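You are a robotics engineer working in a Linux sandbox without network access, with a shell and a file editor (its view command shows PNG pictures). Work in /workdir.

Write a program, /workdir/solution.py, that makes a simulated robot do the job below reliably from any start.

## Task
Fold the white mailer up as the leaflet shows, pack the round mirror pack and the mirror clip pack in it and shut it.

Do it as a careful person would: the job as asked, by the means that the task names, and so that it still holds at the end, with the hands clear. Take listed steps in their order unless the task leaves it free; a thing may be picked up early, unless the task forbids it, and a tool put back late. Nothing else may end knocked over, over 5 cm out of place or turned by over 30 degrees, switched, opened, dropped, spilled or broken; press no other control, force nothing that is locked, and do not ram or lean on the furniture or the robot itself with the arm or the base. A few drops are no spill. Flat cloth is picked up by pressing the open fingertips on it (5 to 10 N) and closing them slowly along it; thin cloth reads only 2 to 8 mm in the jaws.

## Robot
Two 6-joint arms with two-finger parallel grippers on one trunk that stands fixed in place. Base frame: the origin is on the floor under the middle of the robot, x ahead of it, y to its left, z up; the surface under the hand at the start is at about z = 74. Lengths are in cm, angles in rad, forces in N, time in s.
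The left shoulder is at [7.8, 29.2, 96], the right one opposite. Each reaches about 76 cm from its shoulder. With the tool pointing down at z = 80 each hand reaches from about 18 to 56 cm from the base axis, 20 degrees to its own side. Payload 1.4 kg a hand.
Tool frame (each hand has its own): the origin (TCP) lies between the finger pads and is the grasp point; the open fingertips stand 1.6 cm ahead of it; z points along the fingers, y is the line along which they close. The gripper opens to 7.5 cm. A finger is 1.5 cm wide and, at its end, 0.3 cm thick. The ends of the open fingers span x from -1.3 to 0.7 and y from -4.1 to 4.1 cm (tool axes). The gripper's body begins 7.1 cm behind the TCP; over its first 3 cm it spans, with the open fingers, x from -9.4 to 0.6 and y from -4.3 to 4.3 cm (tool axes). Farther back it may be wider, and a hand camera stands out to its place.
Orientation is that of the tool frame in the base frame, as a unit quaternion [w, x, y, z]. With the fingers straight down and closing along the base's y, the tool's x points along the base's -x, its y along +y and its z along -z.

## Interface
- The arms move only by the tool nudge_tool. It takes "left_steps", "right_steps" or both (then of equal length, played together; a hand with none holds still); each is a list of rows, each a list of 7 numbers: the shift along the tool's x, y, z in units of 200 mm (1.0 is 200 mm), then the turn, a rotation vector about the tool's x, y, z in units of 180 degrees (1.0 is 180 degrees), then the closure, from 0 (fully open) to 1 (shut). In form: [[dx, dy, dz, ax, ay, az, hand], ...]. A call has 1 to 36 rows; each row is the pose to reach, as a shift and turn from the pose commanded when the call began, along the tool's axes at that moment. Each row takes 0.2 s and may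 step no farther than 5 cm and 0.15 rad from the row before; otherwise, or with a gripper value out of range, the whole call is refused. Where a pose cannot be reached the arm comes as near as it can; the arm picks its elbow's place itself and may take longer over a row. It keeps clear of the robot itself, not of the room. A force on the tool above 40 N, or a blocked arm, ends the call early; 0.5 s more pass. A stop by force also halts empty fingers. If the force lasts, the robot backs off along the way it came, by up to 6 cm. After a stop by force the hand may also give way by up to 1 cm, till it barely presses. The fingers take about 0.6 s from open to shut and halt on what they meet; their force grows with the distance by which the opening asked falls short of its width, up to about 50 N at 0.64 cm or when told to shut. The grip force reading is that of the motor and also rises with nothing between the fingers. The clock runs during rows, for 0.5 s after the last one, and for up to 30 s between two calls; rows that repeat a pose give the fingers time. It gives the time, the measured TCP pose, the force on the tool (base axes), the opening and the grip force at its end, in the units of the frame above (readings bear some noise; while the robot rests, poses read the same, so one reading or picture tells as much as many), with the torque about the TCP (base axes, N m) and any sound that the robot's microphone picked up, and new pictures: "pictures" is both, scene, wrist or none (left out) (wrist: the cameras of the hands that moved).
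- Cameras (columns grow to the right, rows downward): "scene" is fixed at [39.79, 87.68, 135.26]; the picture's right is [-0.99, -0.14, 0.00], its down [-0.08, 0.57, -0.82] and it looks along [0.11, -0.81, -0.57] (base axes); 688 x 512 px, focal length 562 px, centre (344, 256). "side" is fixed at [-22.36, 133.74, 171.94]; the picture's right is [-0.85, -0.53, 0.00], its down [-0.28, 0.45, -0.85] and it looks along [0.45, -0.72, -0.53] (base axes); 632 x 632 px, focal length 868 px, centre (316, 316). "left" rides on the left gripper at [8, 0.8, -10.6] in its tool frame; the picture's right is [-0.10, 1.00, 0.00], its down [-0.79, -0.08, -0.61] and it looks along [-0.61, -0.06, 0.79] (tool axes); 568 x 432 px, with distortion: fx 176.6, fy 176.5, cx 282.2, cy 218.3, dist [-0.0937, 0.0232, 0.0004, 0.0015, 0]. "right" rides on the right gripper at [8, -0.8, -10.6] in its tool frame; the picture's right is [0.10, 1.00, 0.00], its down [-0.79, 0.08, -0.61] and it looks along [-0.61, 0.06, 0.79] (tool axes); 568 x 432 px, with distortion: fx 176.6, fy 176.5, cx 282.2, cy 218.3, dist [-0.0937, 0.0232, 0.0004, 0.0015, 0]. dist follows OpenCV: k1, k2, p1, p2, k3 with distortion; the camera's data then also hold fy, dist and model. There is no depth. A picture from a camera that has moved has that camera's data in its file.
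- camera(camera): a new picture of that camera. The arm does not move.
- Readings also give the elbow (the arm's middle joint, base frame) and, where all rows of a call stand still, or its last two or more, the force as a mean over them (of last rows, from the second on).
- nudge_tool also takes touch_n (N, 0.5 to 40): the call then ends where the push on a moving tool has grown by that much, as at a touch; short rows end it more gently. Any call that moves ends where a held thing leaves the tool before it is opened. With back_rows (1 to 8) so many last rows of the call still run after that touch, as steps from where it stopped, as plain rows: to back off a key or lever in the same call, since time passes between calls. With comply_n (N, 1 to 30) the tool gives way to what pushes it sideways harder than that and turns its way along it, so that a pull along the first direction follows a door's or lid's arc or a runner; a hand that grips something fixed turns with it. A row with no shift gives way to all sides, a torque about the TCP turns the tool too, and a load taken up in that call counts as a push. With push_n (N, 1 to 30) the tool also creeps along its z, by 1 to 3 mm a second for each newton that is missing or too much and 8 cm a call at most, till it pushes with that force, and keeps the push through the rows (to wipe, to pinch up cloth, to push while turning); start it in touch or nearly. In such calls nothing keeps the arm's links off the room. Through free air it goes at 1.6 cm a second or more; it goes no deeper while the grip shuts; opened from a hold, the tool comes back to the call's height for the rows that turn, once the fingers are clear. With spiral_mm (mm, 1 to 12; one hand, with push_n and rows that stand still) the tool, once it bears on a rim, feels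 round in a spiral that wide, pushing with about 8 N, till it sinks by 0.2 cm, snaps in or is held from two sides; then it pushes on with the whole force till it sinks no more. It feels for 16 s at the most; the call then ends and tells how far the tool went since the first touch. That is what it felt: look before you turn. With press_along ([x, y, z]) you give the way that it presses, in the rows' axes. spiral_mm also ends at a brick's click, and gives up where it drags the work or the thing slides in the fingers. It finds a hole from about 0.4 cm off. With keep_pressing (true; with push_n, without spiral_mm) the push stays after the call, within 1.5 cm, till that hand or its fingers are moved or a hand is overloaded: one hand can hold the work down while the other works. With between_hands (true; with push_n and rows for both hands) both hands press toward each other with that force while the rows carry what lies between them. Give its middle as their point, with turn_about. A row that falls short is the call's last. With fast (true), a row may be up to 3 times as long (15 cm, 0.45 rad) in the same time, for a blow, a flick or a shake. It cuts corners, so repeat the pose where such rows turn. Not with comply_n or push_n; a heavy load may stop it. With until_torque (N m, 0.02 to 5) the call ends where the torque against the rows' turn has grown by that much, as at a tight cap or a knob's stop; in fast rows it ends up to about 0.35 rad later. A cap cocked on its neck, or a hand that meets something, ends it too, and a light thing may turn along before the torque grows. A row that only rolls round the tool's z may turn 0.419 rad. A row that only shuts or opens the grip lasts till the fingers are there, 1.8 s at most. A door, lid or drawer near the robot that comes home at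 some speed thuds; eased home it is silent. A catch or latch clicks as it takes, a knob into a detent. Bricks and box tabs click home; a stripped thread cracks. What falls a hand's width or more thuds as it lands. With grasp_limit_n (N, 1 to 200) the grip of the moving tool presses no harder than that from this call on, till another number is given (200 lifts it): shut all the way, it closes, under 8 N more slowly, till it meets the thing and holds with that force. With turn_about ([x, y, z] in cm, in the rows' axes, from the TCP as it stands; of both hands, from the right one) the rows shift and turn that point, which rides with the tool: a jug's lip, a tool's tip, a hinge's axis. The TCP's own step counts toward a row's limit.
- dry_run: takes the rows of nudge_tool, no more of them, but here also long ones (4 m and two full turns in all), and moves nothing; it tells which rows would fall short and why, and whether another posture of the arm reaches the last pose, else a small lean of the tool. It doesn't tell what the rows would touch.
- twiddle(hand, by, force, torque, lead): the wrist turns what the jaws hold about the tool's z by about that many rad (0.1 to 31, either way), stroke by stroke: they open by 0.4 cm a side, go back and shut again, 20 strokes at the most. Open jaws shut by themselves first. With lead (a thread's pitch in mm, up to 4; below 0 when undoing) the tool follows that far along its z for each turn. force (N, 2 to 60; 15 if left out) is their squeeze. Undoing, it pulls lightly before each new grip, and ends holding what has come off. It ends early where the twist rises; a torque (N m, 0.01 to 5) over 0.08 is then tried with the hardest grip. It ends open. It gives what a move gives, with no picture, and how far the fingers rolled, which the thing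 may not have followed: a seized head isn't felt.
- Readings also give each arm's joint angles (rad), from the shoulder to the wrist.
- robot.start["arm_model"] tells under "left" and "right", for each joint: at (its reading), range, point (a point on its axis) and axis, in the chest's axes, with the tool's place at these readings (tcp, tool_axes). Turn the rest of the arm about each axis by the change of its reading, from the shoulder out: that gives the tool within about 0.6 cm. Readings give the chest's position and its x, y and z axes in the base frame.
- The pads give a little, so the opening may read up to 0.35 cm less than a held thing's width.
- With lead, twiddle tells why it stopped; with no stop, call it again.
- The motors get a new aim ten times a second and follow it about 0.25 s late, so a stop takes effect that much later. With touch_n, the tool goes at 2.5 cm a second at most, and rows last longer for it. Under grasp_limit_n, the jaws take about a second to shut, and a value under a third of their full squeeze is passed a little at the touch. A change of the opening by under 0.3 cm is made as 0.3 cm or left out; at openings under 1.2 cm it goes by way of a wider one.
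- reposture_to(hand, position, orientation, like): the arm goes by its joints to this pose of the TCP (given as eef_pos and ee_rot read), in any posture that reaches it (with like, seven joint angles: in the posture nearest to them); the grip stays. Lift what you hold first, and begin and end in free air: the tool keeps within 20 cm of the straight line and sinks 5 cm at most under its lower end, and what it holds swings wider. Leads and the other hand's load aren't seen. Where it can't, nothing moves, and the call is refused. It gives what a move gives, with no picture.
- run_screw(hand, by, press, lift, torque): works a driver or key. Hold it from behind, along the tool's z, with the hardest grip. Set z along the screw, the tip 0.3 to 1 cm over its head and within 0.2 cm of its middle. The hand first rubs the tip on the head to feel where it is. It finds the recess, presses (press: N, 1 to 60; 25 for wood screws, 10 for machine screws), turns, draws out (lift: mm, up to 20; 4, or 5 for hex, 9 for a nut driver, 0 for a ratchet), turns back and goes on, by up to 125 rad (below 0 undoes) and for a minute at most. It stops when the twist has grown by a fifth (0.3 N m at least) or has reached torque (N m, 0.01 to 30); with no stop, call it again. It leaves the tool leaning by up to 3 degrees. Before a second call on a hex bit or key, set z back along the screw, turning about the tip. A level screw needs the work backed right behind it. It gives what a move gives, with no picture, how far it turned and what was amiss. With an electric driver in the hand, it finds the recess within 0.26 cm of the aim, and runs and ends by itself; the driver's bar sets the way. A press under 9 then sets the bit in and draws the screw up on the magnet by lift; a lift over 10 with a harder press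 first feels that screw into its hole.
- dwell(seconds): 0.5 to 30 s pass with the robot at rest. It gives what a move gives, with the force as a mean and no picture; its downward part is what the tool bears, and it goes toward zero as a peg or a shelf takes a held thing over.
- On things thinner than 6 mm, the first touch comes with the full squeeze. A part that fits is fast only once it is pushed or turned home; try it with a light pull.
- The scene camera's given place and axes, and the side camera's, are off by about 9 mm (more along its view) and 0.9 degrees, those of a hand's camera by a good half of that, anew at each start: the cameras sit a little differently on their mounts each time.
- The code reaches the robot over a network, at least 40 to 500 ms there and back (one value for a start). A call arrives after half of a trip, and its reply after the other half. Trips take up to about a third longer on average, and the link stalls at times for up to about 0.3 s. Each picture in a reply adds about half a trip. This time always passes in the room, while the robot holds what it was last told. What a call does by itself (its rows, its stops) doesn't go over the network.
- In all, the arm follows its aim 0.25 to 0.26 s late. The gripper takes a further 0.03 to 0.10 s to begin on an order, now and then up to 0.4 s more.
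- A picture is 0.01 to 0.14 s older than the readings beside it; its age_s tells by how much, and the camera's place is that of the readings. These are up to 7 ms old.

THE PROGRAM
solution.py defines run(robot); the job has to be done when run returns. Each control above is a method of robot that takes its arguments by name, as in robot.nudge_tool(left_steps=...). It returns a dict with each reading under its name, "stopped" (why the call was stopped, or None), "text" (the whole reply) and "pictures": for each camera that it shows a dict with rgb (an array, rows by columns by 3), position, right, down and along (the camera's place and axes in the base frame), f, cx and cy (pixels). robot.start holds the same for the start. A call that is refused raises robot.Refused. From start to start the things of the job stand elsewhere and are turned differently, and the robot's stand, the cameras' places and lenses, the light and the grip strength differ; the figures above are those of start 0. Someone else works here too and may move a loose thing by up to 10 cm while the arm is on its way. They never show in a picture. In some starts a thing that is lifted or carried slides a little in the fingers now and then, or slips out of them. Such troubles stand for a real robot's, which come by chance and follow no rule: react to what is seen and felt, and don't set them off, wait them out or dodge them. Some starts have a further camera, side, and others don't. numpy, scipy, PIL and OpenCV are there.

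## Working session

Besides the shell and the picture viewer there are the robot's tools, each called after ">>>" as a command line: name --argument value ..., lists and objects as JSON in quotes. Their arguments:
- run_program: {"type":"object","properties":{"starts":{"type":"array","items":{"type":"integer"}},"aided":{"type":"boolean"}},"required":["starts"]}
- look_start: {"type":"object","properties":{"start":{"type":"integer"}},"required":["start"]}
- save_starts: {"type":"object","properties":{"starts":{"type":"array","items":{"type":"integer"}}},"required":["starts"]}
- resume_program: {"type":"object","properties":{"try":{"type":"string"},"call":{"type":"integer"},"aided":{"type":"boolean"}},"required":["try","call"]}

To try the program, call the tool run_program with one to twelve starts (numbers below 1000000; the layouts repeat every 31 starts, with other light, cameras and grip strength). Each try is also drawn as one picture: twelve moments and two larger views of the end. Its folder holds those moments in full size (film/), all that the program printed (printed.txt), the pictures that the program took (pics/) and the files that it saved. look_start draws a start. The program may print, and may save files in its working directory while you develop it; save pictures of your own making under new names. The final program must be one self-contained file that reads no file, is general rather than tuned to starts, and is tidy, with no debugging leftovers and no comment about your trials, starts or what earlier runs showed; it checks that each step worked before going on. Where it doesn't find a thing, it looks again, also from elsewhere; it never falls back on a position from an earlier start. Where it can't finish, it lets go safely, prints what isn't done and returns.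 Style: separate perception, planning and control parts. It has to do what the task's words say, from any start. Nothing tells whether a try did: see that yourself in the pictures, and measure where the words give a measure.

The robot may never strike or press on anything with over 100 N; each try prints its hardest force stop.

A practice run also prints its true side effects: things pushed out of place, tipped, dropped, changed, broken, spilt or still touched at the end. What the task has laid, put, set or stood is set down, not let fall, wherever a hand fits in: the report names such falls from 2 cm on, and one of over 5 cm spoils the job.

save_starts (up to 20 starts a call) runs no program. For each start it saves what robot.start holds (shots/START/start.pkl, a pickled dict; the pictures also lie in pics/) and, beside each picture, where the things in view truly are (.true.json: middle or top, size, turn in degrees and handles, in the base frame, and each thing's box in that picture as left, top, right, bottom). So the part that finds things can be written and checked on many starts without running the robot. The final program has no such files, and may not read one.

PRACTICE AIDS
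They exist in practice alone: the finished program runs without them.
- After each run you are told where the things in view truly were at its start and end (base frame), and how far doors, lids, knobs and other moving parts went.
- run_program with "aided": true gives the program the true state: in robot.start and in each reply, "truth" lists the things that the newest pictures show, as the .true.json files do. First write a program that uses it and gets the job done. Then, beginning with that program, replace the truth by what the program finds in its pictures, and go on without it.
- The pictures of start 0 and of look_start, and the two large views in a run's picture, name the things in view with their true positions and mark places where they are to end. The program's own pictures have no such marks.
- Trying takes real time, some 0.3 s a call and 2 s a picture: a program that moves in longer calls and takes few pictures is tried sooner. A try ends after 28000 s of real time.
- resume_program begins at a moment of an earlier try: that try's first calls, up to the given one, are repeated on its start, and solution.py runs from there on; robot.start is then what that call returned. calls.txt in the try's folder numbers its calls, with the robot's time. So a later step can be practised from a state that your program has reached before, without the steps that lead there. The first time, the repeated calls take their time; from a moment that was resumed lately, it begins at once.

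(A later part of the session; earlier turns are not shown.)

```bash
cd /workdir && cat src/3_*.py
```

```text
# ======================================================================================
# Planning
#
# Routes are lists of waypoints in the mailer's frame. They are laid out for the left hand at
# work, with the right one helping; the control part mirrors them for the other side.
# ======================================================================================

@dataclass(frozen=True)
class Waypoint:
    """Brings a point of the tool to p (then on by shift); what is None stays as it is."""
    p: np.ndarray = None
    R: np.ndarray = None
    opening: float = None
    point: np.ndarray = field(default_factory=TIP.copy)
    shift: np.ndarray = field(default_factory=ZERO.copy)
    force: np.ndarray = field(default_factory=ZERO.copy)
    torque: np.ndarray = field(default_factory=ZERO.copy)
    speed: float = 3.0          # cm a row
    rows: int = 0               # spread over at least so many rows

    def but(self, *offset, **changes):
        return replace(self, **{'p': self.p + offset, **changes} if offset else changes)

    def pushing(self, force, flex=0.08):
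        """With a force, and aimed ahead by what the arm bends under it (cm/N)."""
        return replace(self, p=self.p + flex * force, force=force)


def by(*shift, **rest):
    return Waypoint(shift=vec(*shift), **rest)


def leaning(yaw=0, toward=0, tilt=0):
    """Fingers down and turned by yaw, then swung by tilt toward a bearing."""
    return turn(turn(UP, toward) @ EY, -tilt) @ turn(UP, yaw) @ DOWN


def pointing(bearing, dip):
    """Fingers toward a bearing and below the horizontal by dip, the camera under them."""
    return turn(UP, bearing) @ turn(EY, dip - 90) @ DOWN


def tool_axes(fingers_along, jaws_along):
    z = fingers_along / np.linalg.norm(fingers_along)
    y = jaws_along - z * (jaws_along @ z)
    y = y / np.linalg.norm(y)
    return np.c_[cross(y, z), y, z]


def sin(degrees):
    return np.sin(np.radians(degrees))


def cos(degrees):
    return np.cos(np.radians(degrees))


def fingertip(side, opening, x=TIP[0]):
    """The end of the finger on the tool's +y (side > 0) or -y side."""
    return vec(x, np.sign(side) * opening / 2, TIP[2])


def touching(frame, name, spot, R, shape=np.vstack(fingers(0)), inside=False):
    """Where the fingertips are when the fingers' shape just touches a panel's outer (or inner) face."""
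    p = apply(frame, (*spot, 0))
    points = apply(inverse(frame) @ placing(TIP, p, R), shape)
    heights = np.r_[0, points[within(name, points, 0.05), 2]]
    return p + frame[:3, 2] * (CARD - heights.min() if inside else -heights.max())


def pressing(spot, R, force, height):
    """Shut fingers come down on the card and hold it against the table."""
    p = vec(*spot, 0)
    return [Waypoint(p + height * UP, R, 0), Waypoint(p + 1.2 * UP, speed=1.3), Waypoint(p, speed=0.4),
            Waypoint(force=-force * UP, speed=1)]


def letting_up(height):
    return [Waypoint(speed=1), by(0, 0, height)]


# ---- Where the hands wait and look from, and where the mailer has to stand ---------------------

STANDBY = Waypoint(vec(-6, 20, 17), pointing(0, 75), 0)
ASIDE = Waypoint(vec(33, 40, 16), pointing(0, 66), 0)     # in the robot's frame
OVERVIEW = Waypoint(vec(30, 14, 23), pointing(0, 88), 0)
SEARCH_TOUR = [ASIDE] + [Waypoint(vec(*p), pointing(bearing, dip), 0) for p, bearing, dip in (
    ((34, 18, 18), -20, 70), ((34, 48, 14), 40, 70), ((46, 34, 16), 0, 60), ((24, 45, 16), 70, 90))]
CALIBRATION_TOUR = [Waypoint(vec(*p), leaning(*lean), 0) for p, lean in (
    ((0, 8, 13), (0, 0, 0)), ((0, 8, 12), (-70, -60, 15)), ((3, 0, 7), (-45, -45, 30)), ((-4, 2, 7), (30, -60, 15)),
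    ((5, 14, 7), (50, 0, 20)), ((-2, 16, 7), (-30, 0, 0)), ((-6, 12, 9), (-90, -90, 25)), ((8, 6, 9), (0, -20, 25)))]


class Station(namedtuple('Station', 'x y heading slack')):
    def frame(self, table):
        return planar(self.x, self.y, self.heading, table)

    def holds(self, mailer):
        offset = (*(mailer.frame[:2, 3] - self[:2]), wrap(heading_of(mailer.frame) - self.heading))
        return (np.abs(offset) <= self.slack).all()


def front_overhangs(edge):
    """With a far table edge the front wall is taken from below instead of being levered up."""
    return edge > 28.5


def plan_stations(edge):
    """A place within the arms' reach for each kind of work, given the x of the table's near edge."""
    far = max(0, edge - 29)
    front = edge + 9.5 if front_overhangs(edge) else max(40.5, edge + 16)
    return {'back': Station(np.interp(edge, (24, 26, 29, 32), (33.5, 34.5, 35, 37)), 6.5 + 0.67 * far, 2.7 * far,
                            (1.7, 1.5, 4)),
            'front': Station(front, 1 + 1.2 * max(0, front - 40.5), 0, (1.2, 1.7, 4)),
            'sweep': Station(front, 1 + 1.2 * max(0, front - 40.5), 0, (2.5, 3, 7)),
            'tray': Station(39.8, 0, 0, (1.7, 2.5, 5)),
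            'lid flaps': Station(40.5, 0, 0, (2.5, 3, 6)),
            'tuck': Station(42, -2, 20, (2.5, 2.5, 4)),
            'shut': Station(np.clip(edge + 10, 38, 41), -3, 90, (2, 2.5, 5)),
            'half shut': Station(np.clip(edge + 10, 38, 41), -3, 90, (6, 8, 20))}


def drag_grips(mailer, goal):
    """Ways to press on the two outer walls, far apart for leverage; the most upright first."""
    level = turn(UP, -heading_of(mailer.frame))
    x = -2 if mailer['back'] > 20 else np.clip(34 - min(mailer.frame[0, 3], goal[0, 3]), -2, 5)
    return [{role: Waypoint(vec(x, 14.5 * s, 0), level @ leaning(yaw * s, yaw * s, tilt)) for role, s in SIGN.items()}
            for yaw, tilt in ((-88, 5), (-80, 15), (-70, 25), (-60, 35))]


# ---- Lifting a flap that lies flat -----------------------------------------------------

Flap = namedtuple('Flap', 'hinge outward length lean lift room rest')
WING_FLAP = Flap(vec(20.5, WING_CREASE, 0), EY, WING_END - WING_CREASE, 30, 45, 0.6, 3)
FRONT_FLAP = Flap(vec(-HALF_DEPTH, 4, 0), -EX, WALL, 20, 36, 0.85, 10)
INNER_FLAP = Flap(vec(0, INNER_CREASE, 0), EY, INNER_END - INNER_CREASE, 16, 37, 0.7, 5)


def astride(outward, lean, tip_over=1.5):
    """Jaws across a flap, the hand leaning along its crease and a little over its hinge."""
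    along, jaws = (EX, EY) if abs(outward[1]) > 0.5 else (-EY, EX)
    return turn(cross(UP, outward), tip_over) @ tool_axes(along * sin(lean) - UP * cos(lean), jaws)


def flap_pivot(flap, R, point, p, force):
    """The hand tips over about the finger that stands on the hinge, so the other one lifts the edge."""
    angles = [3, *np.linspace(0, flap.lift, int(flap.lift / 6) + 2)[1:]]
    return [Waypoint(p, turn(cross(flap.outward, UP), a) @ R, point=point, force=force, speed=0.25 if a < 4 else 1.3)
            for a in angles]


# ---- The back wall, by the lid's wing as a handle ----------------------------------------

def wing_handle(back, lid, wing, swivel, out=0.0, above=0.0):
    frame = panel_frames({'back': back, 'lid': lid, 'left wing': wing})['left wing']
    R = frame[:3, :3] @ tool_axes(vec(sin(swivel), -cos(swivel), 0), -UP)
    return Waypoint(apply(frame, (19.2, 12, CARD / 2 + above)) - out * R[:, 2], R)


def wing_scoop():
    """The lower finger slides under the lifted wing."""
    handle = wing_handle(0, 0, 30, wing_swivel(0), above=1.2)
    lower = fingertip(-handle.R[2, 1], 3.8)
    return [Waypoint(vec(18, 19, 7), handle.R, 3.75, lower), Waypoint(vec(19.5, 17, 3), point=lower),
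            Waypoint(vec(19.5, 16.5, 0.7), point=lower, speed=1), Waypoint(vec(19.5, 13.6, 0.7), point=lower, speed=0.7),
            handle.but(speed=0.7)]


def wing_loaded(back, lid, wing, swivel, wall_moment, lid_moment):
    """The handle with the wrench that bends the wall's and the lid's creases by these moments."""
    push = (wall_moment - lid_moment) / (WALL / 100)
    torque = (push * 0.058 * cos(lid) - lid_moment) * EY
    return wing_handle(back, lid, wing, swivel).pushing(push * vec(-sin(back), 0, cos(back)), 0.06).but(
        torque=torque, speed=1)


def wing_swivel(back):
    return np.interp(back, (0, 100), (14, -28))


def wing_approach(mailer):
    """The open jaws come round a wing that stands clear of the table."""
    state = mailer['back'], mailer['lid'], mailer['left wing'], wing_swivel(mailer['back'])
    return [wing_handle(*state, out=7).but(0, 0, 3, opening=5), wing_handle(*state, out=7), wing_handle(*state).but(speed=1)]


def back_wall_overfold(start, top):
    """Up with the lid straight, then on beyond upright with the lid bent back."""
    up = [wing_loaded(a, 3, np.interp(a, (40, 100), (30, 10)), wing_swivel(a), 0.1 + a / 300, 0.05 + a / 600)
          for a in (15, 30, 45, 60, 75, 90, 102) if a > start]
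    return up + [wing_loaded(a, 105 - a, 6, -28, 0.1 + a / 350, (105 - a) / 220) for a in (115, 128, top)]


def back_wall_return():
    return [wing_loaded(*state, 0) for state in ((140, -38, 6, -28, 0.3), (120, -32, 8, -28, 0.15),
                                                 (100, -25, 10, -25, 0), (88, -22, 10, -22, 0))]


# ---- The front wall ----------------------------------------------------------------------

def front_edge(start, angle, share=1.0, depth=1.1, out=0.0, speed=1.0):
    """The outer finger behind the front wall's free edge, which lies `depth` up the finger."""
    tip_over, opening, push, pull = (np.interp(angle, (10, 45, 65, 85, 105, 125, 145), row) for row in (
        (22, 22, 20, 15, 10, 5, 5), (7.5, 7.5, 6, 4.9, 4.9, 4.9, 4.9), (3, 4, 5.5, 6.5, 7.5, 8, 9), (3, 2, 2, 4, 4, 2, 0)))
    up, normal = vec(-cos(angle), 0, sin(angle)), vec(sin(angle), 0, cos(angle))
    slope = max(angle, 90 - tip_over)
    p = vec(-HALF_DEPTH - out, 3.5, CARD / 2) + WALL * up - CARD / 2 * normal - depth * vec(-cos(slope), 0, sin(slope))
    force = share * (push * np.clip((angle - start) / 15, 0, 1) * normal - pull * up)
    waypoint = Waypoint(p, astride(-EX, 33, tip_over), opening, fingertip(-1, opening, 0.3), speed=speed)
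    waypoint = waypoint.pushing(force, 0.06)
    return waypoint.but(0, 0, max(0.0, 0.3 - waypoint.p[2])) if angle > 90 else waypoint


def front_wall_sweep(start, top):
    """The way in under the edge, the overfold and the way back."""
    approach = [front_edge(start, start, 0, -5, 1.2, 3), front_edge(start, start, 0, -2, 1.2, 2),
                front_edge(start, start, 0, 1, 0.8, 0.7)]
    fold = [front_edge(start, start, speed=0.4), front_edge(start, start + 4, speed=0.3)]
    fold += [front_edge(start, a, speed=0.6 if a < 40 else 1) for a in np.linspace(start + 15, top, 6)]
    back = [front_edge(start, top * part, share) for part, share in ((0.88, 0.5), (0.74, 0.1), (0.6, 0), (0.48, 0))]
    return approach, fold, back


def front_wall_ease(angle):
    """Shut fingers push the front wall back out from inside."""
    R = astride(-EX, 25, 0)
    p = touching(panel_frames({'front': angle})['front'], 'front', (-11.8, 6), R, inside=True)
    start = Waypoint(p + 3.5 * EX, R, 0)
    return [start.but(0, 0, 6), start.but(speed=1.5), Waypoint(p, speed=0.8), start.but(speed=1), start.but(0, 0, 6)]


# ---- Ears and side walls -----------------------------------------------------------------

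EAR_STATIONS = (-45, 0, 60, 135)
EAR_LEANS = {'front': ((55, 0, 15), (58, -15, 16), (60, -70, 15), (55, -100, 12)),
             'back': ((40, -80, 40), (60, -90, 35), (65, -90, 28), (60, -45, 22))}


def ear_fold(mailer, wall, top):
    """Shut fingers sweep an ear in, well beyond square. Gives the fold and the way back."""
    name, behind = f'left {wall} ear', wall == 'back'
    start = mailer[name]

    def at(angle, share=1.0, off=0.0, speed=1.2):
        frame = panel_frames({'front': 86, 'back': 85, name: angle})[name]
        R = leaning(*(np.interp(angle, EAR_STATIONS, column) for column in np.transpose(EAR_LEANS[wall])))
        spot = (9.85 if behind else -9.85, EAR_CREASE + np.interp(angle, EAR_STATIONS, (4.8, 4.8, 4.4, 3.9)))
        force = share * (0.4 + 1.4 * (angle - start) / (140 - start)) * frame[:3, 2]
        return Waypoint(touching(frame, name, spot, R) - off * frame[:3, 2], R, 0, speed=speed).pushing(force)

    first, last = at(start, 0, 1.2, 1.5), at(top / 2, 0, 0.7)
    approach = ([first.but(-7, 6.5, 6, speed=3), first.but(0, 4.5, 0)] if behind
                else [first.but(0, 0, 7, speed=3), first.but(0, 0, 4.5)])
    fold = [at(angle) for angle in np.linspace(start + 10, top, 12)]
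    return approach + [first] + fold, [at(top * 0.85, 0.5), at(top * 0.68, 0), last, last.but(-2 * behind, 2, 7)]


def ear_handle(mailer, wall, angle):
    """The jaws on an ear that is folded in, with its wall at this angle."""
    up = EX if wall == 'back' else -EX
    frame = panel_frames({**mailer.angles, wall: angle})[f'left {wall} ear']
    R = frame[:3, :3] @ tool_axes(-up - (0.5 if wall == 'back' else -0.15) * EY, -UP)
    return Waypoint(apply(frame, 11.2 * up + vec(0, EAR_CREASE + 3.8, CARD / 2)), R)


def over_side_wall(tilt):
    return turn(EY, -8) @ leaning(0, -90, tilt)


# Outer wall, bend of the inner wall, the finger's place on it, tilt of the hand, opening, push on the outer wall.
# The outer wall stands upright before the inner one goes down, which would else land on the ears.
ROLL_STAGES = ((0, 13, 5.2, 50, 0, 0), (3, 33, 5.2, 50, 0, 0), (10, 58, 5.2, 45, 0, 0), (24, 74, 5, 40, 3, 0),
               (43, 86, 4.7, 38, 7, 0), (62, 88, 4.7, 38, 7.4, 0), (88, 84, 4.7, 36, 6, 4), (88, 100, 4.7, 28, 5.4, 4),
               (88, 120, 4.8, 22, 4.8, 3), (88, 142, 4.8, 17, 3.7, 1.5), (86, 163, 4.6, 10, 2.3, 1.5))


def bend_of(mailer):
    return mailer['left top'] + mailer['left inner']


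def side_wall_roll(mailer):
    """The inner finger rolls the inner wall over, while the outer one keeps the outer wall upright.

    Gives the approach and the roll, both from the stage at which the wall stands."""
    def at(outer, bend, radius, tilt, opening, inward, share=1.0, off=0.0):
        top = bend * (0.25 + 0.25 * (bend / 180) ** 2)
        frames = panel_frames({'left outer': outer, 'left top': top, 'left inner': bend - top})
        R, wall, inner = over_side_wall(tilt), frames['left outer'], frames['left inner']
        p = touching(inner, 'left inner', (-0.5, INNER_CREASE + radius), R, fingers(0)[1]) - off * inner[:3, 2]
        push = share * (9 + 0.07 * bend) / radius
        force = -push * (wall[:3, 1] if bend < 125 else sin(bend) * UP) - share * inward * EY
        return Waypoint(p, R, opening, fingertip(-1, opening), speed=0.5 if inward else 1).pushing(force)

    outer, bend = mailer['left outer'], bend_of(mailer)
    ahead = [stage for stage in ROLL_STAGES if stage[0] > outer + 2 and stage[0] + stage[1] > min(outer + bend, 140) + 8]
    if outer > 78:
        return [Waypoint(vec(-0.3, 9, 11), over_side_wall(2), 7)], [Waypoint(vec(-0.3, 9, 5), speed=1)]
    if outer + bend > 45:
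        first = at(outer, bend, *ahead[0][2:4], 7.4 * (outer > 20), 0, share=0, off=1.5)
        return [first.but(0, 4, 4, speed=3), first], [at(*stage) for stage in ahead]
    first = at(outer, bend, *ROLL_STAGES[0][2:], share=0)
    low = first.but(0, 0.3, 0.3 - first.p[2], force=-0.5 * UP)
    approach = [low.but(0, 4, 5, speed=3), low.but(0, 2.2, 0), low.but(force=low.force - 2 * EY, speed=0.6)]
    return approach, [at(*stage) for stage in ahead]


def inner_wall_handle(outer, slope, out=0.0):
    """The jaws on the inner wall, which stands at `slope` to the table."""
    frame = panel_frames({'left outer': outer, 'left top': (slope - outer) / 4,
                          'left inner': (slope - outer) * 3 / 4})['left inner']
    R = over_side_wall(90 - slope)
    return Waypoint(apply(frame, (-0.5, INNER_END - 2.3, CARD / 2)) - out * R[:, 2], R, speed=1)


# ---- The packs ---------------------------------------------------------------------------

GRASP_POINT = vec(-0.6, 0, 0.9)
PACK_SEATS = {'round mirror pack': (0.8, 4.3), 'mirror clip pack': (0.8, -3.7)}


def is_packed(pack, frame, mailer):
    """Whether a pack lies on the tray's floor, clear of the wings' way and of the strip behind the front wall."""
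    x, y, _ = apply(inverse(mailer.frame) @ frame, pack_corners(pack)).T
    return x.min() > -2.9 and x.max() < HALF_DEPTH and np.abs(y).max() < 9.1


def work_area(frames):
    """Map over GRID of what the mailer sweeps between these frames, and the hands beside it."""
    swept = [footprint(between(a, b, u, ZERO), GRID, 6.5) for a, b in zip(frames, frames[1:]) for u in np.linspace(0, 1, 5)]
    beside = (GRID_X > 30) & (np.abs(GRID_Y) < 42)
    return np.any(swept, axis=0) | beside | ((GRID_X > 43) & (GRID_Y > 0) & (GRID_Y < 50))


def cell_of(p):
    return tuple(np.clip(np.round((p[:2] - GRID[0, 0]) / CELL).astype(int), 0, np.array(GRID_X.shape) - 1))


def parking_spot(ground, taken, here, shoulder):
    """The handiest free spot that a pack can be carried to in a straight line, or None."""
    ground = ground | (np.linalg.norm(GRID - here[:2], axis=-1) < 7.5) & ground.any(1)[:, None]
    ground = cv2.morphologyEx(ground.astype(np.uint8), cv2.MORPH_CLOSE, np.ones((4, 4), np.uint8))
    room = CELL * cv2.distanceTransform(ground, cv2.DIST_L2, 5)
    reach = np.linalg.norm(GRID - shoulder[:2], axis=-1)
    cost = np.linalg.norm(GRID - here[:2], axis=-1) + np.maximum(reach - 32, 0) - 2 * np.minimum(room, 9)
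    usable = (room > 5) & ~taken & (reach > 20) & (reach < 42) & (GRID_X > 25)
    for spot in GRID[usable][np.argsort(cost[usable])]:
        if all(room[cell_of(p)] > 3 for p in np.linspace(here[:2], spot, 12)):
            return spot
    return None


def grasp_axes(pack, frame, shoulder):
    """Tool orientations with the jaws across a pack's width: upright ones first, then leaning outward."""
    period = 90 if pack.size[0] - pack.size[1] < 0.5 else 180
    outward = np.degrees(np.arctan2(*(frame[:2, 3] - shoulder[:2])[::-1]))
    handy = outward - 30
    yaws = sorted(handy + wrap(heading_of(frame) - handy, period) + vec(-1, 0, 1) * period, key=lambda a: abs(a - handy))
    return [(yaw, leaning(yaw, outward, tilt)) for tilt in (0, 8, 16, 24, 32) for yaw in yaws if abs(yaw - outward) < 112]


def hovering(p, R):
    return Waypoint(p + 7.5 * UP, R, SPAN, GRASP_POINT)


def reaching_for(p, R):
    """Open jaws come down round a pack that lies at p."""
    grasp = Waypoint(p + 1.1 * UP, R, SPAN, GRASP_POINT)
    return [grasp.but(0, 0, 2, speed=1.5), grasp.but(speed=0.6)]


def setting_down(p, R):
    seat = Waypoint(p + 1.1 * UP, R, point=GRASP_POINT)
    return [seat.but(0, 0, 1.5, speed=1.5), seat.but(speed=0.4, force=-2 * UP)]


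# ---- The tuck flap and the wings -----------------------------------------------------------

def lid_frames(rise, tuck=0.0):
    """The frames with the lid `rise` above shut."""
    return panel_frames({'back': 91, 'lid': 89 - rise, 'tuck': tuck})


def rise_of(mailer):
    return 180 - mailer['back'] - mailer['lid']


def tuck_handle(rise, tuck, out=0.0):
    frame = lid_frames(rise, tuck)['tuck']
    R = frame[:3, :3] @ tool_axes(vec(-sin(18), -cos(18), 0), -UP)
    return Waypoint(apply(frame, (TUCK_CREASE + 3.8, 6, CARD / 2)) - out * R[:, 2], R)


def tuck_loaded(rise, tuck, share=1.0):
    """The handle with the wrench that bends the tuck's crease and leaves the lid's alone."""
    moment = share * np.interp(tuck, (0, 15, 120), (0.04, 0.18, 0.42))
    lid, handle = lid_frames(rise)['lid'], tuck_handle(rise, tuck)
    force = -moment / 0.13 * lid[:3, 2]
    lever = handle.p - apply(lid, (TUCK_CREASE, 0, CARD / 2))
    return handle.but(force=force, torque=(-moment - cross(lever, force)[1] / 100) * EY, speed=1.3)


def tuck_crease(mailer, top):
    """The jaws take the tuck flap from the side. Gives the approach, the fold and the way back."""
    rise, start = rise_of(mailer), mailer['tuck']
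    near = tuck_handle(rise, start, 7)
    approach = [Waypoint(near.p - 7 * EX, pointing(-60, 35), 6), near, tuck_handle(rise, start).but(speed=1.2)]
    fold = [tuck_loaded(*state) for state in ((99, 20), (99, 45), (103, 70), (109, top)) if state[1] > start]
    return approach, fold, [tuck_loaded(106, top - 17, 0.4), tuck_loaded(104, 0.6 * top, 0)]


def wing_grip(lid, wing, out=0.0):
    frame = panel_frames({'back': 89, 'lid': lid, 'left wing': wing})['left wing']
    R = frame[:3, :3] @ tool_axes(vec(-sin(25), -cos(25), 0), -UP)
    return Waypoint(apply(frame, (20.3, 11.6, CARD / 2)) - out * R[:, 2], R)


def wing_crease(mailer):
    """The jaws take the wing and turn it forward. Gives the approach, the fold and the way back."""
    lid, start = 91 - rise_of(mailer), mailer['left wing']
    p = wing_grip(lid, start).p
    R = turn(EY, np.clip(1 - lid, -10, 10)) @ pointing(-76 + 0.7 * start, 25)
    approach = [Waypoint(p - 8 * R[:, 2] + vec(-5, 0, 3), pointing(-60, 40), 5.25), Waypoint(p - 7 * R[:, 2], R),
                Waypoint(p, speed=1.2), wing_grip(-10, max(22, start)).but(opening=1.9, speed=1)]
    fold = [wing_grip(-3, a).but(torque=0.001 * a * UP, speed=1.5) for a in np.linspace(max(35, start), 102, 5)]
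    return approach, fold, [wing_grip(-3, a).but(speed=2) for a in (90, 75, 60)]


def wing_flatten(mailer, top):
    """The front finger sweeps the wing on and pinches it against the lid. Gives the fold and the way back."""
    lid, start = 91 - rise_of(mailer), mailer['left wing']
    R = turn(EY, np.clip(1 - lid, -10, 10)) @ pointing(-78, 21)

    def at(angle, share=1.0, out=0.0):
        frame = panel_frames({'back': 89, 'lid': lid, 'left wing': angle})['left wing']
        opening = np.interp(angle, (0, 60, 100, 130, 180), (3, 5.8, 5.6, 3.9, 0.6))
        p = apply(frame, (20.3, WING_CREASE + 4.2, -np.interp(angle, (0, 60, 110), (0.5, 0.3, 0)))) + out * EY
        force = -share * np.interp(angle, (50, 70, 110, 140, 170), (0.3, 1.2, 2.2, 1.5, 0)) * EY
        return Waypoint(p, R, opening, fingertip(-R[0, 1], opening), speed=1).pushing(force)

    fold = [at(start, 0, 7).but(speed=3), at(start, 0, 1.2), at(start + 10)]
    fold += [at(a) for a in (80, 95, 115, 135, 155, top) if a > start + 10]
    return fold, [at(a, 0) for a in (150, 130, 110, 95)] + [at(90, 0, 7)]


# ---- Shutting the lid: the mailer stands sideways, its lid toward the left hand ----------------

def from_behind(dip):
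    return turn(UP, 180) @ pointing(0, dip)


def sideways(frame):
    return bool(heading_of(frame) > 50)


def over_the_top():
    """The left hand's way from the front wall to behind the upright lid."""
    R = pointing(-120, 65)
    return [Waypoint(vec(-8, 6, 18), R, 0), Waypoint(vec(-6, 11, 27), R), Waypoint(vec(16, 11, 27), R, 0)]


def lid_push(start, rise, share=1.0):
    R = turn(UP, 15) @ from_behind(np.interp(rise, (0, 110), (72, 16)))
    frame = lid_frames(rise)['lid']
    force = share * np.interp(rise, (0, start - 15, start), (3.5, 1.3, 0)) * frame[:3, 2]
    return Waypoint(touching(frame, 'lid', (23, 0), R), R, 0, speed=1.2).pushing(force)


def wall_stop(wall, spot):
    """Open jaws against the outside of the front or the back wall, so that the box cannot slide."""
    R = pointing(0, 38) if wall == 'front' else from_behind(36)
    return Waypoint(touching(panel_frames({wall: 90})[wall], wall, (spot, 0), R, np.vstack(fingers(SPAN))),
                    R, SPAN, speed=1)


def lid_corner(rise, tuck, lean=22, dip=None):
    """One finger on the tuck flap and one on the lid; with dip, the one on the lid alone."""
    frames = lid_frames(rise, tuck)
    on_tuck = apply(frames['tuck'], (TUCK_CREASE + np.interp(rise, (14, 28), (2.5, 4)), 0, 0))
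    on_lid = apply(frames['lid'], (TUCK_CREASE - 4, 0, 0))
    span, both = on_lid - on_tuck, dip is None
    if both:
        dip = min(90 - np.degrees(np.arctan2(span[2], span[0])), np.interp(rise, (36, 60), (90, 70)))
    R = turn(EY, dip - 90) @ turn(UP, -90) @ turn(EY, -lean) @ DOWN
    opening = min(np.linalg.norm(span), SPAN) if both else SPAN
    force = frames['lid'][:3, 2] * np.interp(rise, (0, 35, 55), (4, 1.5, 0))
    force = force + both * 0.06 * max(tuck - 50, 0) * frames['tuck'][:3, 2]
    finger = fingertip(-R[0, 1] if both else R[0, 1], opening, 0.45)
    return Waypoint(on_tuck if both else on_lid, R, opening, finger, speed=0.8).pushing(force, 0.06)


def tuck_way(mailer, top):
    """Lower the lid, bend the tuck flap in until it meets the wings, and keep it so while it passes the rim."""
    above = [(min(rise, max(36, rise_of(mailer))), max(tuck, mailer['tuck']))
             for rise, tuck in ((54, 58), (44, 62), (37, 72), (36, 86), (36, 100), (36, 113))]
    return [lid_corner(*state) for state in above + [(36, top), (29, top), (22, top - 4), (15, 108)]]
```

```bash
cd /workdir && cat src/4_*.py
```

```text
# ======================================================================================
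# Control
# ======================================================================================

Target = namedtuple('Target', 'pose opening wrench speed rows')
Row = namedtuple('Row', 'commands targets')
MOST_ROWS, LONGEST_ROW, WIDEST_TURN = 36, 4.9, 0.145


def read_pose(reply, name):
    w, x, y, z = reply[f'{name}_ee_rot']
    return pose(Rotation.from_quat((x, y, z, w)).as_matrix(), reply[f'{name}_eef_pos'])


class Hand:
    """One arm: what it reads, what it was last told, and how to tell it to reach true poses."""

    def __init__(self, name, start):
        self.name = name
        self.command = read_pose(start, name)
        mount = inverse(self.command) @ camera_pose(start['pictures'][name])
        self.arm = Arm(start['arm_model'][name], np.array(start['chest position']), mount)
        self.anchored = True            # no stop has put the command in doubt
        self.trend = np.zeros(6)        # the way each joint last moved
        self.read(start)
        self.target = Target(self.pose, self.opening, np.zeros(6), 0, 0)

    def read(self, reply):
        self.measured, self.opening = read_pose(reply, self.name), reply[f'{self.name}_opening']
        self.q = self.arm.solve(self.measured, np.array(reply[f'{self.name}_joint angles'])[Arm.JOINTS], true=False)[0]

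    @property
    def pose(self):
        return self.arm.true_chain(self.q)[0]

    def stay(self):
        self.target = Target(self.pose, self.target.opening, np.zeros(6), 0, 0)

    def commands(self, path):
        """For each target, the pose to ask for: ahead by the joints' friction and by their give."""
        arm, trend, commands = self.arm, self.trend, []
        last_q = arm.solve(self.target.pose, self.q)[0]
        last_give = arm.deflection(last_q, self.target.wrench)
        for target in path:
            q, miss = arm.solve(target.pose, last_q)
            if miss > 0.8:
                raise Trouble(f'a pose is out of the {self.name} arm\'s reach')
            give = arm.deflection(q, target.wrench)
            motion, ease = q - last_q + 0.1 * (give - last_give), 2 / max(target.rows, 1)
            trend = trend + np.clip(np.where(np.abs(motion) > 0.0003 * ease, np.sign(motion), trend) - trend, -ease, ease)
            aim = q + trend * arm.friction_lag(q) + give - Arm.DRIFT
            commands.append(arm.chain(np.clip(aim, arm.low + 0.01, arm.high - 0.01))[0])
            last_q, last_give = q, give
        return commands, trend

    def row(self, command, opening):
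        step = inverse(self.command) @ command
        return [float(v) for v in (*step[:3, 3] / 20, *to_rotvec(step[:3, :3]) / np.pi, np.clip(1 - opening / SPAN, 0, 1))]


def interpolate(routes):
    """Routes of targets, played together, as equally long paths with one target a row."""
    longest = max(map(len, routes))
    routes = [route + route[-1:] * (longest - len(route)) for route in routes]
    paths = [[] for _ in routes]
    for i in range(1, longest):
        count = 1
        for a, b in (route[i - 1:i + 1] for route in routes):
            distance, angle = gap(a.pose, b.pose)
            count = max(count, b.rows, distance / b.speed, angle / min(0.1, 0.08 * b.speed),
                        np.linalg.norm(b.wrench - a.wrench) / (3 * b.speed))
        for path, (a, b) in zip(paths, (route[i - 1:i + 1] for route in routes)):
            path += [Target(between(a.pose, b.pose, u, TIP), a.opening + u * (b.opening - a.opening),
                            a.wrench + u * (b.wrench - a.wrench), b.speed, b.rows)
                     for u in np.linspace(0, 1, int(np.ceil(count - 1e-6)) + 1)[1:]]
    return paths


def within_limits(last, rows):
    """The rows, with more put in wherever a command steps too far from the one before."""
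    steps = []
    for row in rows:
        parts = np.max([np.divide(gap(a, b), (LONGEST_ROW, WIDEST_TURN)) for a, b in zip(last, row.commands)])
        steps += [row._replace(commands=[between(a, b, u, ZERO) for a, b in zip(last, row.commands)])
                  for u in np.linspace(0, 1, int(parts) + 2)[1:]]
        last = row.commands
    return steps


class Motion:
    """All talk with the robot."""

    def __init__(self, robot):
        self.robot = robot
        self.hands = {name: Hand(name, robot.start) for name in HANDS}
        self.clicks = 0

    def call(self, tool, **arguments):
        try:
            reply = getattr(self.robot, tool)(**arguments)
        except self.robot.Refused as refusal:
            raise Trouble(f'{tool} was refused: {refusal}') from refusal
        if 'left_eef_pos' in reply:
            for hand in self.hands.values():
                hand.read(reply)
        self.clicks += sum(line.count('click') for line in reply['text'].splitlines() if line.startswith('heard'))
        return reply

    def wait(self, seconds):
        self.call('dwell', seconds=seconds)

    def view(self, name, picture=None):
        picture = picture or self.call('camera', camera=name)['pictures'][name]
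        own, other = self.hands[name], self.hands[OTHER[name]]
        solids = own.arm.solids(own.q, own.opening)[:-1] + other.arm.solids(other.q, other.opening)
        return View(picture, own.arm.camera(own.q), solids)

    def follow(self, routes, hold=1, grip=None):
        """Plays routes of targets (by hand's name); then `hold` rows stand still."""
        hands = [self.hands[name] for name in routes]
        paths = interpolate([[hand.target] + routes[hand.name] for hand in hands])
        commands, trends = zip(*(hand.commands(path) for hand, path in zip(hands, paths)))
        for hand, trend in zip(hands, trends):
            hand.trend = trend
        rows = [Row(*pair) for pair in zip(zip(*commands), zip(*paths))]
        rows += rows[-1:] * hold
        while rows:
            rows = within_limits([hand.command for hand in hands], rows)
            rows = rows[self.play(hands, rows[:MOST_ROWS], {} if grip is None else {'grasp_limit_n': grip}):]

    def play(self, hands, rows, options):
        """Sends rows to the robot, and tells how many of them are done."""
        steps = {f'{hand.name}_steps': [hand.row(row.commands[k], row.targets[k].opening) for row in rows]
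                 for k, hand in enumerate(hands)}
        reply = self.call('nudge_tool', **steps, **options)
        reason = reply['stopped'] or next((line for line in reply['text'].splitlines() if 'out of reach' in line), '')
        slip = re.search(r'row (\d+).*left the tool', reason)
        done = int(slip[1]) if slip else len(rows)
        for hand, command, target in zip(hands, *rows[done - 1]):
            hand.command, hand.target = command, target
        # Card that slides off open jaws is reported like a dropped load, and does no harm.
        if slip and any(hand.target.opening > 0.5 for hand in hands):
            self.take_stop(resuming=[hand for hand in self.hands.values() if hand not in hands])
        elif reason:
            self.take_stop(resuming=[])
            for hand in self.hands.values():
                hand.stay()
            raise Trouble(reason.split(';')[0])
        return done

    def take_stop(self, resuming):
        """A stop leaves both hands commanded to where they stand; those resuming go back to their commands."""
        commands = [hand.command for hand in resuming]
        for hand in self.hands.values():
            hand.command, hand.anchored = hand.measured, False
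        for hand, command in zip(resuming, commands):
            self.play([hand], within_limits([hand.command], [Row([command], [hand.target])] * 2), {})

    def anchor(self, name):
        """Makes sure, in free air, that the robot holds the very command that the hand believes."""
        hand = self.hands[name]
        if not hand.anchored:
            x, y, z, w = Rotation.from_matrix(hand.command[:3, :3]).as_quat()
            self.call('reposture_to', hand=name, position=hand.command[:3, 3].tolist(),
                      orientation=[float(v) for v in (w, x, y, z)], like=np.insert(hand.q, 2, 0).tolist())
            hand.anchored = True


class Work:
    """The hands as seen from a frame on the table; if mirrored, left and right change places."""

    def __init__(self, motion, frame, mirrored=False):
        self.motion, self.frame, self.wait = motion, frame, motion.wait
        self.flip = np.diag([1, -1 if mirrored else 1, 1, 1.0])
        self.hands = {role: motion.hands[OTHER[role] if mirrored else role] for role in HANDS}

    def local(self, M):
        return self.flip @ inverse(self.frame) @ M @ self.flip

    def tip(self, role, point=TIP):
        return apply(self.local(self.hands[role].pose), point)

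    def aim(self, role):
        return self.local(self.hands[role].target.pose)

    def opening(self, role):
        return self.hands[role].opening

    def targets(self, role, route):
        M, opening, targets = self.aim(role), self.hands[role].target.opening, []
        to_base = (self.frame @ self.flip)[:3, :3]
        for w in route:
            M = placing(w.point, (apply(M, w.point) if w.p is None else w.p) + w.shift, M[:3, :3] if w.R is None else w.R)
            opening = opening if w.opening is None else w.opening
            wrench = np.r_[to_base @ w.force, self.flip[1, 1] * to_base @ w.torque]
            targets.append(Target(self.frame @ self.flip @ M @ self.flip, opening, wrench, w.speed, w.rows))
        return targets

    def reaches(self, role, route):
        hand = self.hands[role]
        return all(hand.arm.reaches(target.pose, hand.q) for target in self.targets(role, route))

    def first_reachable(self, role, waypoints):
        hand = self.hands[role]
        return next((w for w in waypoints if hand.arm.solve(self.targets(role, [w])[0].pose, hand.q)[1] < 0.3), waypoints[-1])

    def move(self, left=None, right=None, hold=1, grip=None):
        routes = {self.hands[role].name: self.targets(role, route if isinstance(route, list) else [route])
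                  for role, route in zip(HANDS, (left, right)) if route is not None}
        self.motion.follow(routes, hold, grip)


# ---- Skills: each plays its routes and reacts to what the hands feel ----------------------------

def drag(work, mailer, frame, force=7):
    """Both hands press on the card and slide it to a new frame."""
    level, down, change = vec(1, 1, 0), -force * UP, inverse(mailer.frame) @ frame
    grips = [grip for grip in drag_grips(mailer, frame) if all(
        work.reaches(role, [w.but(0, 0, -2), w.but(0, 0, 8), w.but(p=apply(change, w.p) - 2 * UP)]) for role, w in grip.items())]
    if not grips:
        raise GiveUp('the mailer lies out of reach')
    work.move(*(pressing(w.p[:2], w.R, 0.6 * force, 10) for w in grips[0].values()))
    goals, pull, distance = {role: apply(change, work.tip(role)) for role in HANDS}, 0.55, np.inf
    for _ in range(30):
        rests = {role: (goals[role] - work.tip(role)) * level for role in HANDS}
        distance, before = max(map(np.linalg.norm, rests.values())), distance
        pull = min(1.0, pull + 0.1 * (distance > before - 0.3))
        if distance < 0.5:
            break
        work.move(*(Waypoint(work.tip(role) + rest * min(1.1, 2 / distance), speed=0.8,
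                             force=down + pull * force * rest / max(distance, 1)) for role, rest in rests.items()), hold=0)
    work.move(*([Waypoint(work.tip(role), force=down, speed=1)] + letting_up(8) for role in HANDS))


def tow(work, frame):
    """The left hand takes the front wall between its fingers and leads the mailer to a new frame."""
    grip = Waypoint(vec(-6.5, 2.5, 4), leaning(-90, -90, 20))
    if sideways(work.frame):
        work.move(over_the_top()[::-1])
    work.move([grip.but(0, 0, 9, opening=4.1), grip.but(speed=1.5)])
    work.move(Waypoint(opening=0), hold=6, grip=20)
    work = Work(work.motion, frame)
    work.move(grip.but(0, 0, 0.1, speed=1))
    work.move(Waypoint(opening=4.1), hold=2)
    work.move([by(0, 0, 10)] + over_the_top() * sideways(frame))


def lift_flap(work, flap, tries, force=15):
    """Pinches a flat flap between its hinge and its edge, and levers the edge up."""
    R, down = astride(flap.outward, flap.lean), -force * UP
    room = flap.room + (0, 0.3, -0.25)[tries % 3]
    middle = vec(TIP[0] - np.clip(5 * R[2, 0], -0.7, 0.7), 0, TIP[2])
    aim = place = flap.hinge + flap.outward * (flap.length + room - SPAN / 2)
    work.move([Waypoint(place + 9 * UP, R, SPAN, middle), Waypoint(place + 3 * UP, point=middle)])
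    for retry in (True, True, False):
        work.move([Waypoint(aim + UP, point=middle, speed=1), Waypoint(aim, point=middle, speed=0.4),
                   Waypoint(force=down, speed=1)])
        error = (work.tip('left', middle) - place) @ flap.outward
        if abs(error) < 0.2 or not retry:
            break
        aim = aim - error * flap.outward
        work.move([Waypoint(speed=1.5), by(0, 0, 1.5, speed=1)])
    # The outer finger sticks on the table unless the hand draws it a little toward the edge.
    drawn = down - 1.5 * flap.outward
    work.move(Waypoint(opening=SPAN - max(0.35, room + error), force=drawn), hold=4, grip=30)
    work.move(Waypoint(opening=flap.length - 2.2, force=drawn), hold=3, grip=13)
    pivot = fingertip(-R[:, 1] @ flap.outward, work.opening('left'), middle[0])
    work.move(flap_pivot(flap, R, pivot, apply(work.aim('left'), pivot) * (1, 1, 0) + 0.1 * UP, down))
    work.wait(flap.rest + 4 * tries)
    work.move([Waypoint(opening=SPAN, force=0.8 * down), Waypoint(speed=1), by(*(2 * flap.outward + 2.6 * UP), speed=1),
               by(*(3 * flap.outward + 5 * UP), R=R)])


def hold_floor(work, spot, R, force):
    work.move(right=pressing(spot, R, force, 10))


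def raise_back_wall(work, mailer, top):
    hold_floor(work, (-2, -3), leaning(90, 10, 30), 16)
    work.move(wing_scoop() if mailer['back'] < 10 else wing_approach(mailer))
    work.move(Waypoint(opening=0), hold=8, grip=25)
    if not 0.08 < work.opening('left') < 0.8:
        raise Trouble('the jaws missed the wing')
    work.move(back_wall_overfold(mailer['back'], top))
    work.wait(25)
    work.move(back_wall_return())
    work.move(Waypoint(opening=4.5), hold=3)
    work.move(wing_handle(88, -22, 10, -22, out=7).but(speed=1.5))
    work.move(right=letting_up(10))


def raise_front_wall(work, mailer, top, force=17):
    def braced(route):
        work.move(route, [Waypoint(force=vec(-0.6 * w.force[0], 0, -force)) for w in route])

    approach, fold, back = front_wall_sweep(mailer['front'], top)
    hold_floor(work, (2, -7.8), leaning(90, 85, 25), force)
    work.move(approach, grip=30)
    braced(fold)
    work.wait(25)
    braced(back)
    work.move(by(-1, 1, 6))
    work.move(right=letting_up(10))


def ease_front_wall(work, angle):
    hold_floor(work, (0, -6.5), leaning(90, 90, 22), 12)
    work.move(front_wall_ease(angle))
    work.move(right=letting_up(10))


def fold_ear(work, mailer, wall, top):
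    fold, back = ear_fold(mailer, wall, top)
    hold_floor(work, (0, -5.5), leaning(90, 90, 20), 12)
    work.move(fold)
    work.wait(15)
    work.move(back)
    work.move(right=letting_up(10))


def right_wall(work, mailer, wall):
    """Pushes an ear down on the floor, which sets its wall upright."""
    grip = ear_handle(mailer, wall, mailer[wall])
    work.move([grip.but(-2, 0, 7, opening=3.6), grip.but(-0.5, 0, 3), grip.but(speed=1)])
    work.move(Waypoint(opening=0), hold=6, grip=8)
    work.move(ear_handle(mailer, wall, 92).but(force=-4 * UP, speed=0.4), hold=5)
    work.move(Waypoint(opening=3.6), hold=3)
    work.move([by(-0.5, 0, 3, speed=1.5), by(-2, 0, 4)])


def seat_side_wall(work, tries):
    """A low, hard pinch brings the tabs over their slots; then the inner finger drags them in."""
    outward = min(5.5 + 2 * tries, 10) * EY
    work.move([Waypoint(vec(-0.3, 10.1, 2.5), over_side_wall(2), 3.4, speed=0.8), Waypoint(vec(-0.3, 10.1, 0.9), speed=0.6)])
    work.move([Waypoint(vec(-0.3, 10.5, 0.9), opening=1.1, rows=8), Waypoint(opening=0, rows=3)], hold=6, grip=45)
    if work.opening('left') < 0.55:
        raise Trouble('the side wall has slipped off the finger')
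    work.wait(1 + 6 * tries)
    work.move(Waypoint(force=outward - 6 * UP, speed=1), hold=4, grip=9)
    work.move(Waypoint(opening=1.25, force=outward - 6 * UP), hold=2)
    work.move(by(0, 0, -0.5, force=outward - 16 * UP, rows=12), hold=2)
    work.move([Waypoint(opening=3, force=-12 * UP, rows=4), Waypoint(speed=1), Waypoint(vec(0, 10.2, 9.5), speed=1.5)])


def press_side_walls(work, roles):
    """Shut fingers press on the top of the side wall next to them."""
    tops = [Waypoint(vec(0, 10.2 * SIGN[role], 7.1), over_side_wall(2 * SIGN[role]), 0) for role in roles]
    work.move(*(top.but(0, 0, 2.4) for top in tops), hold=8, grip=20)
    work.move(*([top.but(speed=0.5), Waypoint(force=-20 * UP, speed=0.7)] for top in tops))
    work.move(*([Waypoint(speed=1.5), by(0, 0, 4)] for _ in tops))


def raise_outer_wall(work, mailer):
    """Lifts a flat outer wall by its inner wall, where that is bent too far for a finger to roll both."""
    start, slope = mailer['left outer'], mailer['left outer'] + bend_of(mailer)
    hold_floor(work, (0, -5.5), leaning(90, 90, 20), 14)
    work.move([inner_wall_handle(start, slope, 7).but(opening=4.5, speed=3), inner_wall_handle(start, slope)])
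    work.move(Waypoint(opening=0), hold=8, grip=30)
    if not 0.08 < work.opening('left') < 0.8:
        raise Trouble('the jaws missed the inner wall')
    work.move([inner_wall_handle(outer, np.interp(outer, (start, 80), (slope, 110))) for outer in np.linspace(start, 80, 6)])
    work.wait(10)
    work.move([inner_wall_handle(outer, 105) for outer in (65, 50, 40)])
    work.move([Waypoint(opening=3.5, rows=4), inner_wall_handle(40, 105, 5).but(speed=2)])
    work.move(right=letting_up(10))


def close_side_wall(work, mailer, tries):
    """Rolls a side wall over the ears and presses it down; tells whether its tabs clicked home."""
    clicks = work.motion.clicks
    hold_floor(work, (0, -5.5), leaning(90, 90, 20), 14)
    approach, roll = side_wall_roll(mailer)
    work.move(approach, grip=30)
    work.move(roll)
    if work.tip('left')[2] > apply(work.aim('left'), TIP)[2] + 1.8:
        raise Trouble('the inner wall did not go down')
    seat_side_wall(work, tries)
    press_side_walls(work, ['left'])
    work.move(right=letting_up(10))
    return work.motion.clicks > clicks


def choose_grasp(work, pack, frame):
    """The pack's place, its yaw as the jaws will hold it, and the tool's axes, within the arm's reach."""
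    frame, shoulder = work.local(frame), work.local(pose(p=work.hands['left'].arm.points[1]))[:3, 3]
    p = frame[:3, 3]
    beyond = 1.5 * (p - shoulder) * (1, 1, 0) / np.linalg.norm((p - shoulder)[:2])
    for yaw, R in grasp_axes(pack, frame, shoulder):
        if work.reaches('left', [hovering(p + beyond + 5 * UP, R), *reaching_for(p + beyond, R)]):
            return p, yaw, R
    raise GiveUp(f'the {pack.name} lies out of reach')


def grasp_pack(work, pack, p, R):
    work.move(reaching_for(p, R))
    work.move(Waypoint(opening=0), hold=8, grip=25)
    check_hold(work, pack)


def holds(work, pack):
    return abs(work.opening('left') - pack.size[1]) < 0.6


def check_hold(work, pack):
    if not holds(work, pack):
        raise Trouble(f'the {pack.name} is not in the jaws, which are {work.opening("left"):.1f} cm apart')


def carry_pack(work, pack, p, R, height):
    """Lifts the held pack so high and sets it down at p; if the way is barred, where it came from."""
    def set_down(spot, axes):
        work.move(Waypoint(spot + (1.1 + height) * UP, axes, point=GRASP_POINT, speed=2))
        check_hold(work, pack)
        work.move(setting_down(spot, axes))
        check_hold(work, pack)
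        work.move(Waypoint(opening=min(SPAN, pack.size[1] + 1.2)), hold=3)
        work.move(by(0, 0, max(height, 7), speed=2))

    origin = apply(work.aim('left'), GRASP_POINT) - 1.1 * UP, work.aim('left')[:3, :3]
    try:
        work.move([by(0, 0, 1.5, speed=1), by(0, 0, height - 1.5, speed=2)])
        check_hold(work, pack)
        set_down(p, R)
    except Trouble:
        if holds(work, pack):
            work.move(by(0, 0, 1.1 + height - work.tip('left', GRASP_POINT)[2], speed=1.5))
            set_down(*origin)
        raise


def hold_tray(work):
    hold_floor(work, (-3.4, -4), leaning(90, 72, 25), 16)


def crease_by_handle(work, routes, squeeze, rest):
    approach, fold, back = routes
    hold_tray(work)
    work.move(approach)
    work.move(Waypoint(opening=1.9, speed=1))
    work.move(Waypoint(opening=0), hold=6, grip=squeeze)
    if not 0.08 < work.opening('left') < 1.0:
        raise Trouble(f'the jaws missed the flap and are {work.opening("left"):.1f} cm apart')
    work.move(fold)
    work.wait(rest)
    work.move(back)
    work.move(Waypoint(opening=3.5), hold=2)
    work.move(by(*(-7 * work.aim('left')[:3, 2])))
    work.move(right=letting_up(10))


def flatten_wing(work, mailer, top):
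    fold, back = wing_flatten(mailer, top)
    hold_tray(work)
    work.move(fold, grip=20)
    work.wait(15)
    work.move(back)
    work.move(right=letting_up(10))


def lower_lid(work, mailer, depth):
    """The left hand swings the lid over from behind until it stays leaning forward."""
    start, stop = rise_of(mailer), wall_stop('front', -9.8)
    first = lid_push(start, start + 10)
    work.move([first.but(4, 0, 3, speed=3), first])
    work.move(right=[stop.but(-5, 0, 4, speed=3), stop.but(-1.5, 0, 0, speed=3), stop])
    work.move([lid_push(start, rise) for rise in np.linspace(start, 60, 6)])
    work.move(right=by(-10, 0, 3))
    work.move([lid_push(start, rise) for rise in np.linspace(55, depth, 2)])
    work.wait(3)
    work.move([lid_push(start, rise, 0) for rise in (58, 70, 80)] + [Waypoint(vec(12, 0, 13), from_behind(45))])


def shut_lid(work, mailer, top):
    """The right hand leads the lid's front corner down and the tuck flap in, while the left one backs up the box."""
    def braced(*route):
        work.move([stop.pushing(-max(w.force[0] - 0.5, 0) * EX, 0.05) for w in route], list(route))

    stop, clear, extra = wall_stop('back', 12), Waypoint(vec(-16, 0, 22), pointing(0, 70), SPAN), ZERO
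    first = lid_corner(rise_of(mailer), mailer['tuck'])
    work.move([stop.but(3, 0, 1, speed=3), stop])
    work.move(right=[clear, first.but(0, 0, 3, speed=3), first.but(0, 0, 0.5)], grip=40)
    for corner in tuck_way(mailer, top):
        corner = corner.but(*(0.1 * extra), force=corner.force + extra)
        braced(corner)
        behind = corner.p - work.tip('right', corner.point) + (work.tip('left') - stop.p) * EX
        extra = extra + np.clip(1.5 * behind * (1, 0, 1), -1.2, 1.2)
    shut = lid_corner(0, 90, 15, 60)
    braced(lid_corner(8, 95, 15, 58), shut, shut.but(force=-14 * UP))
    work.wait(25)
    work.move([Waypoint(), by(5, 0, 5)], [Waypoint(speed=1), by(-2, 0, 4, speed=1.5), clear])
```

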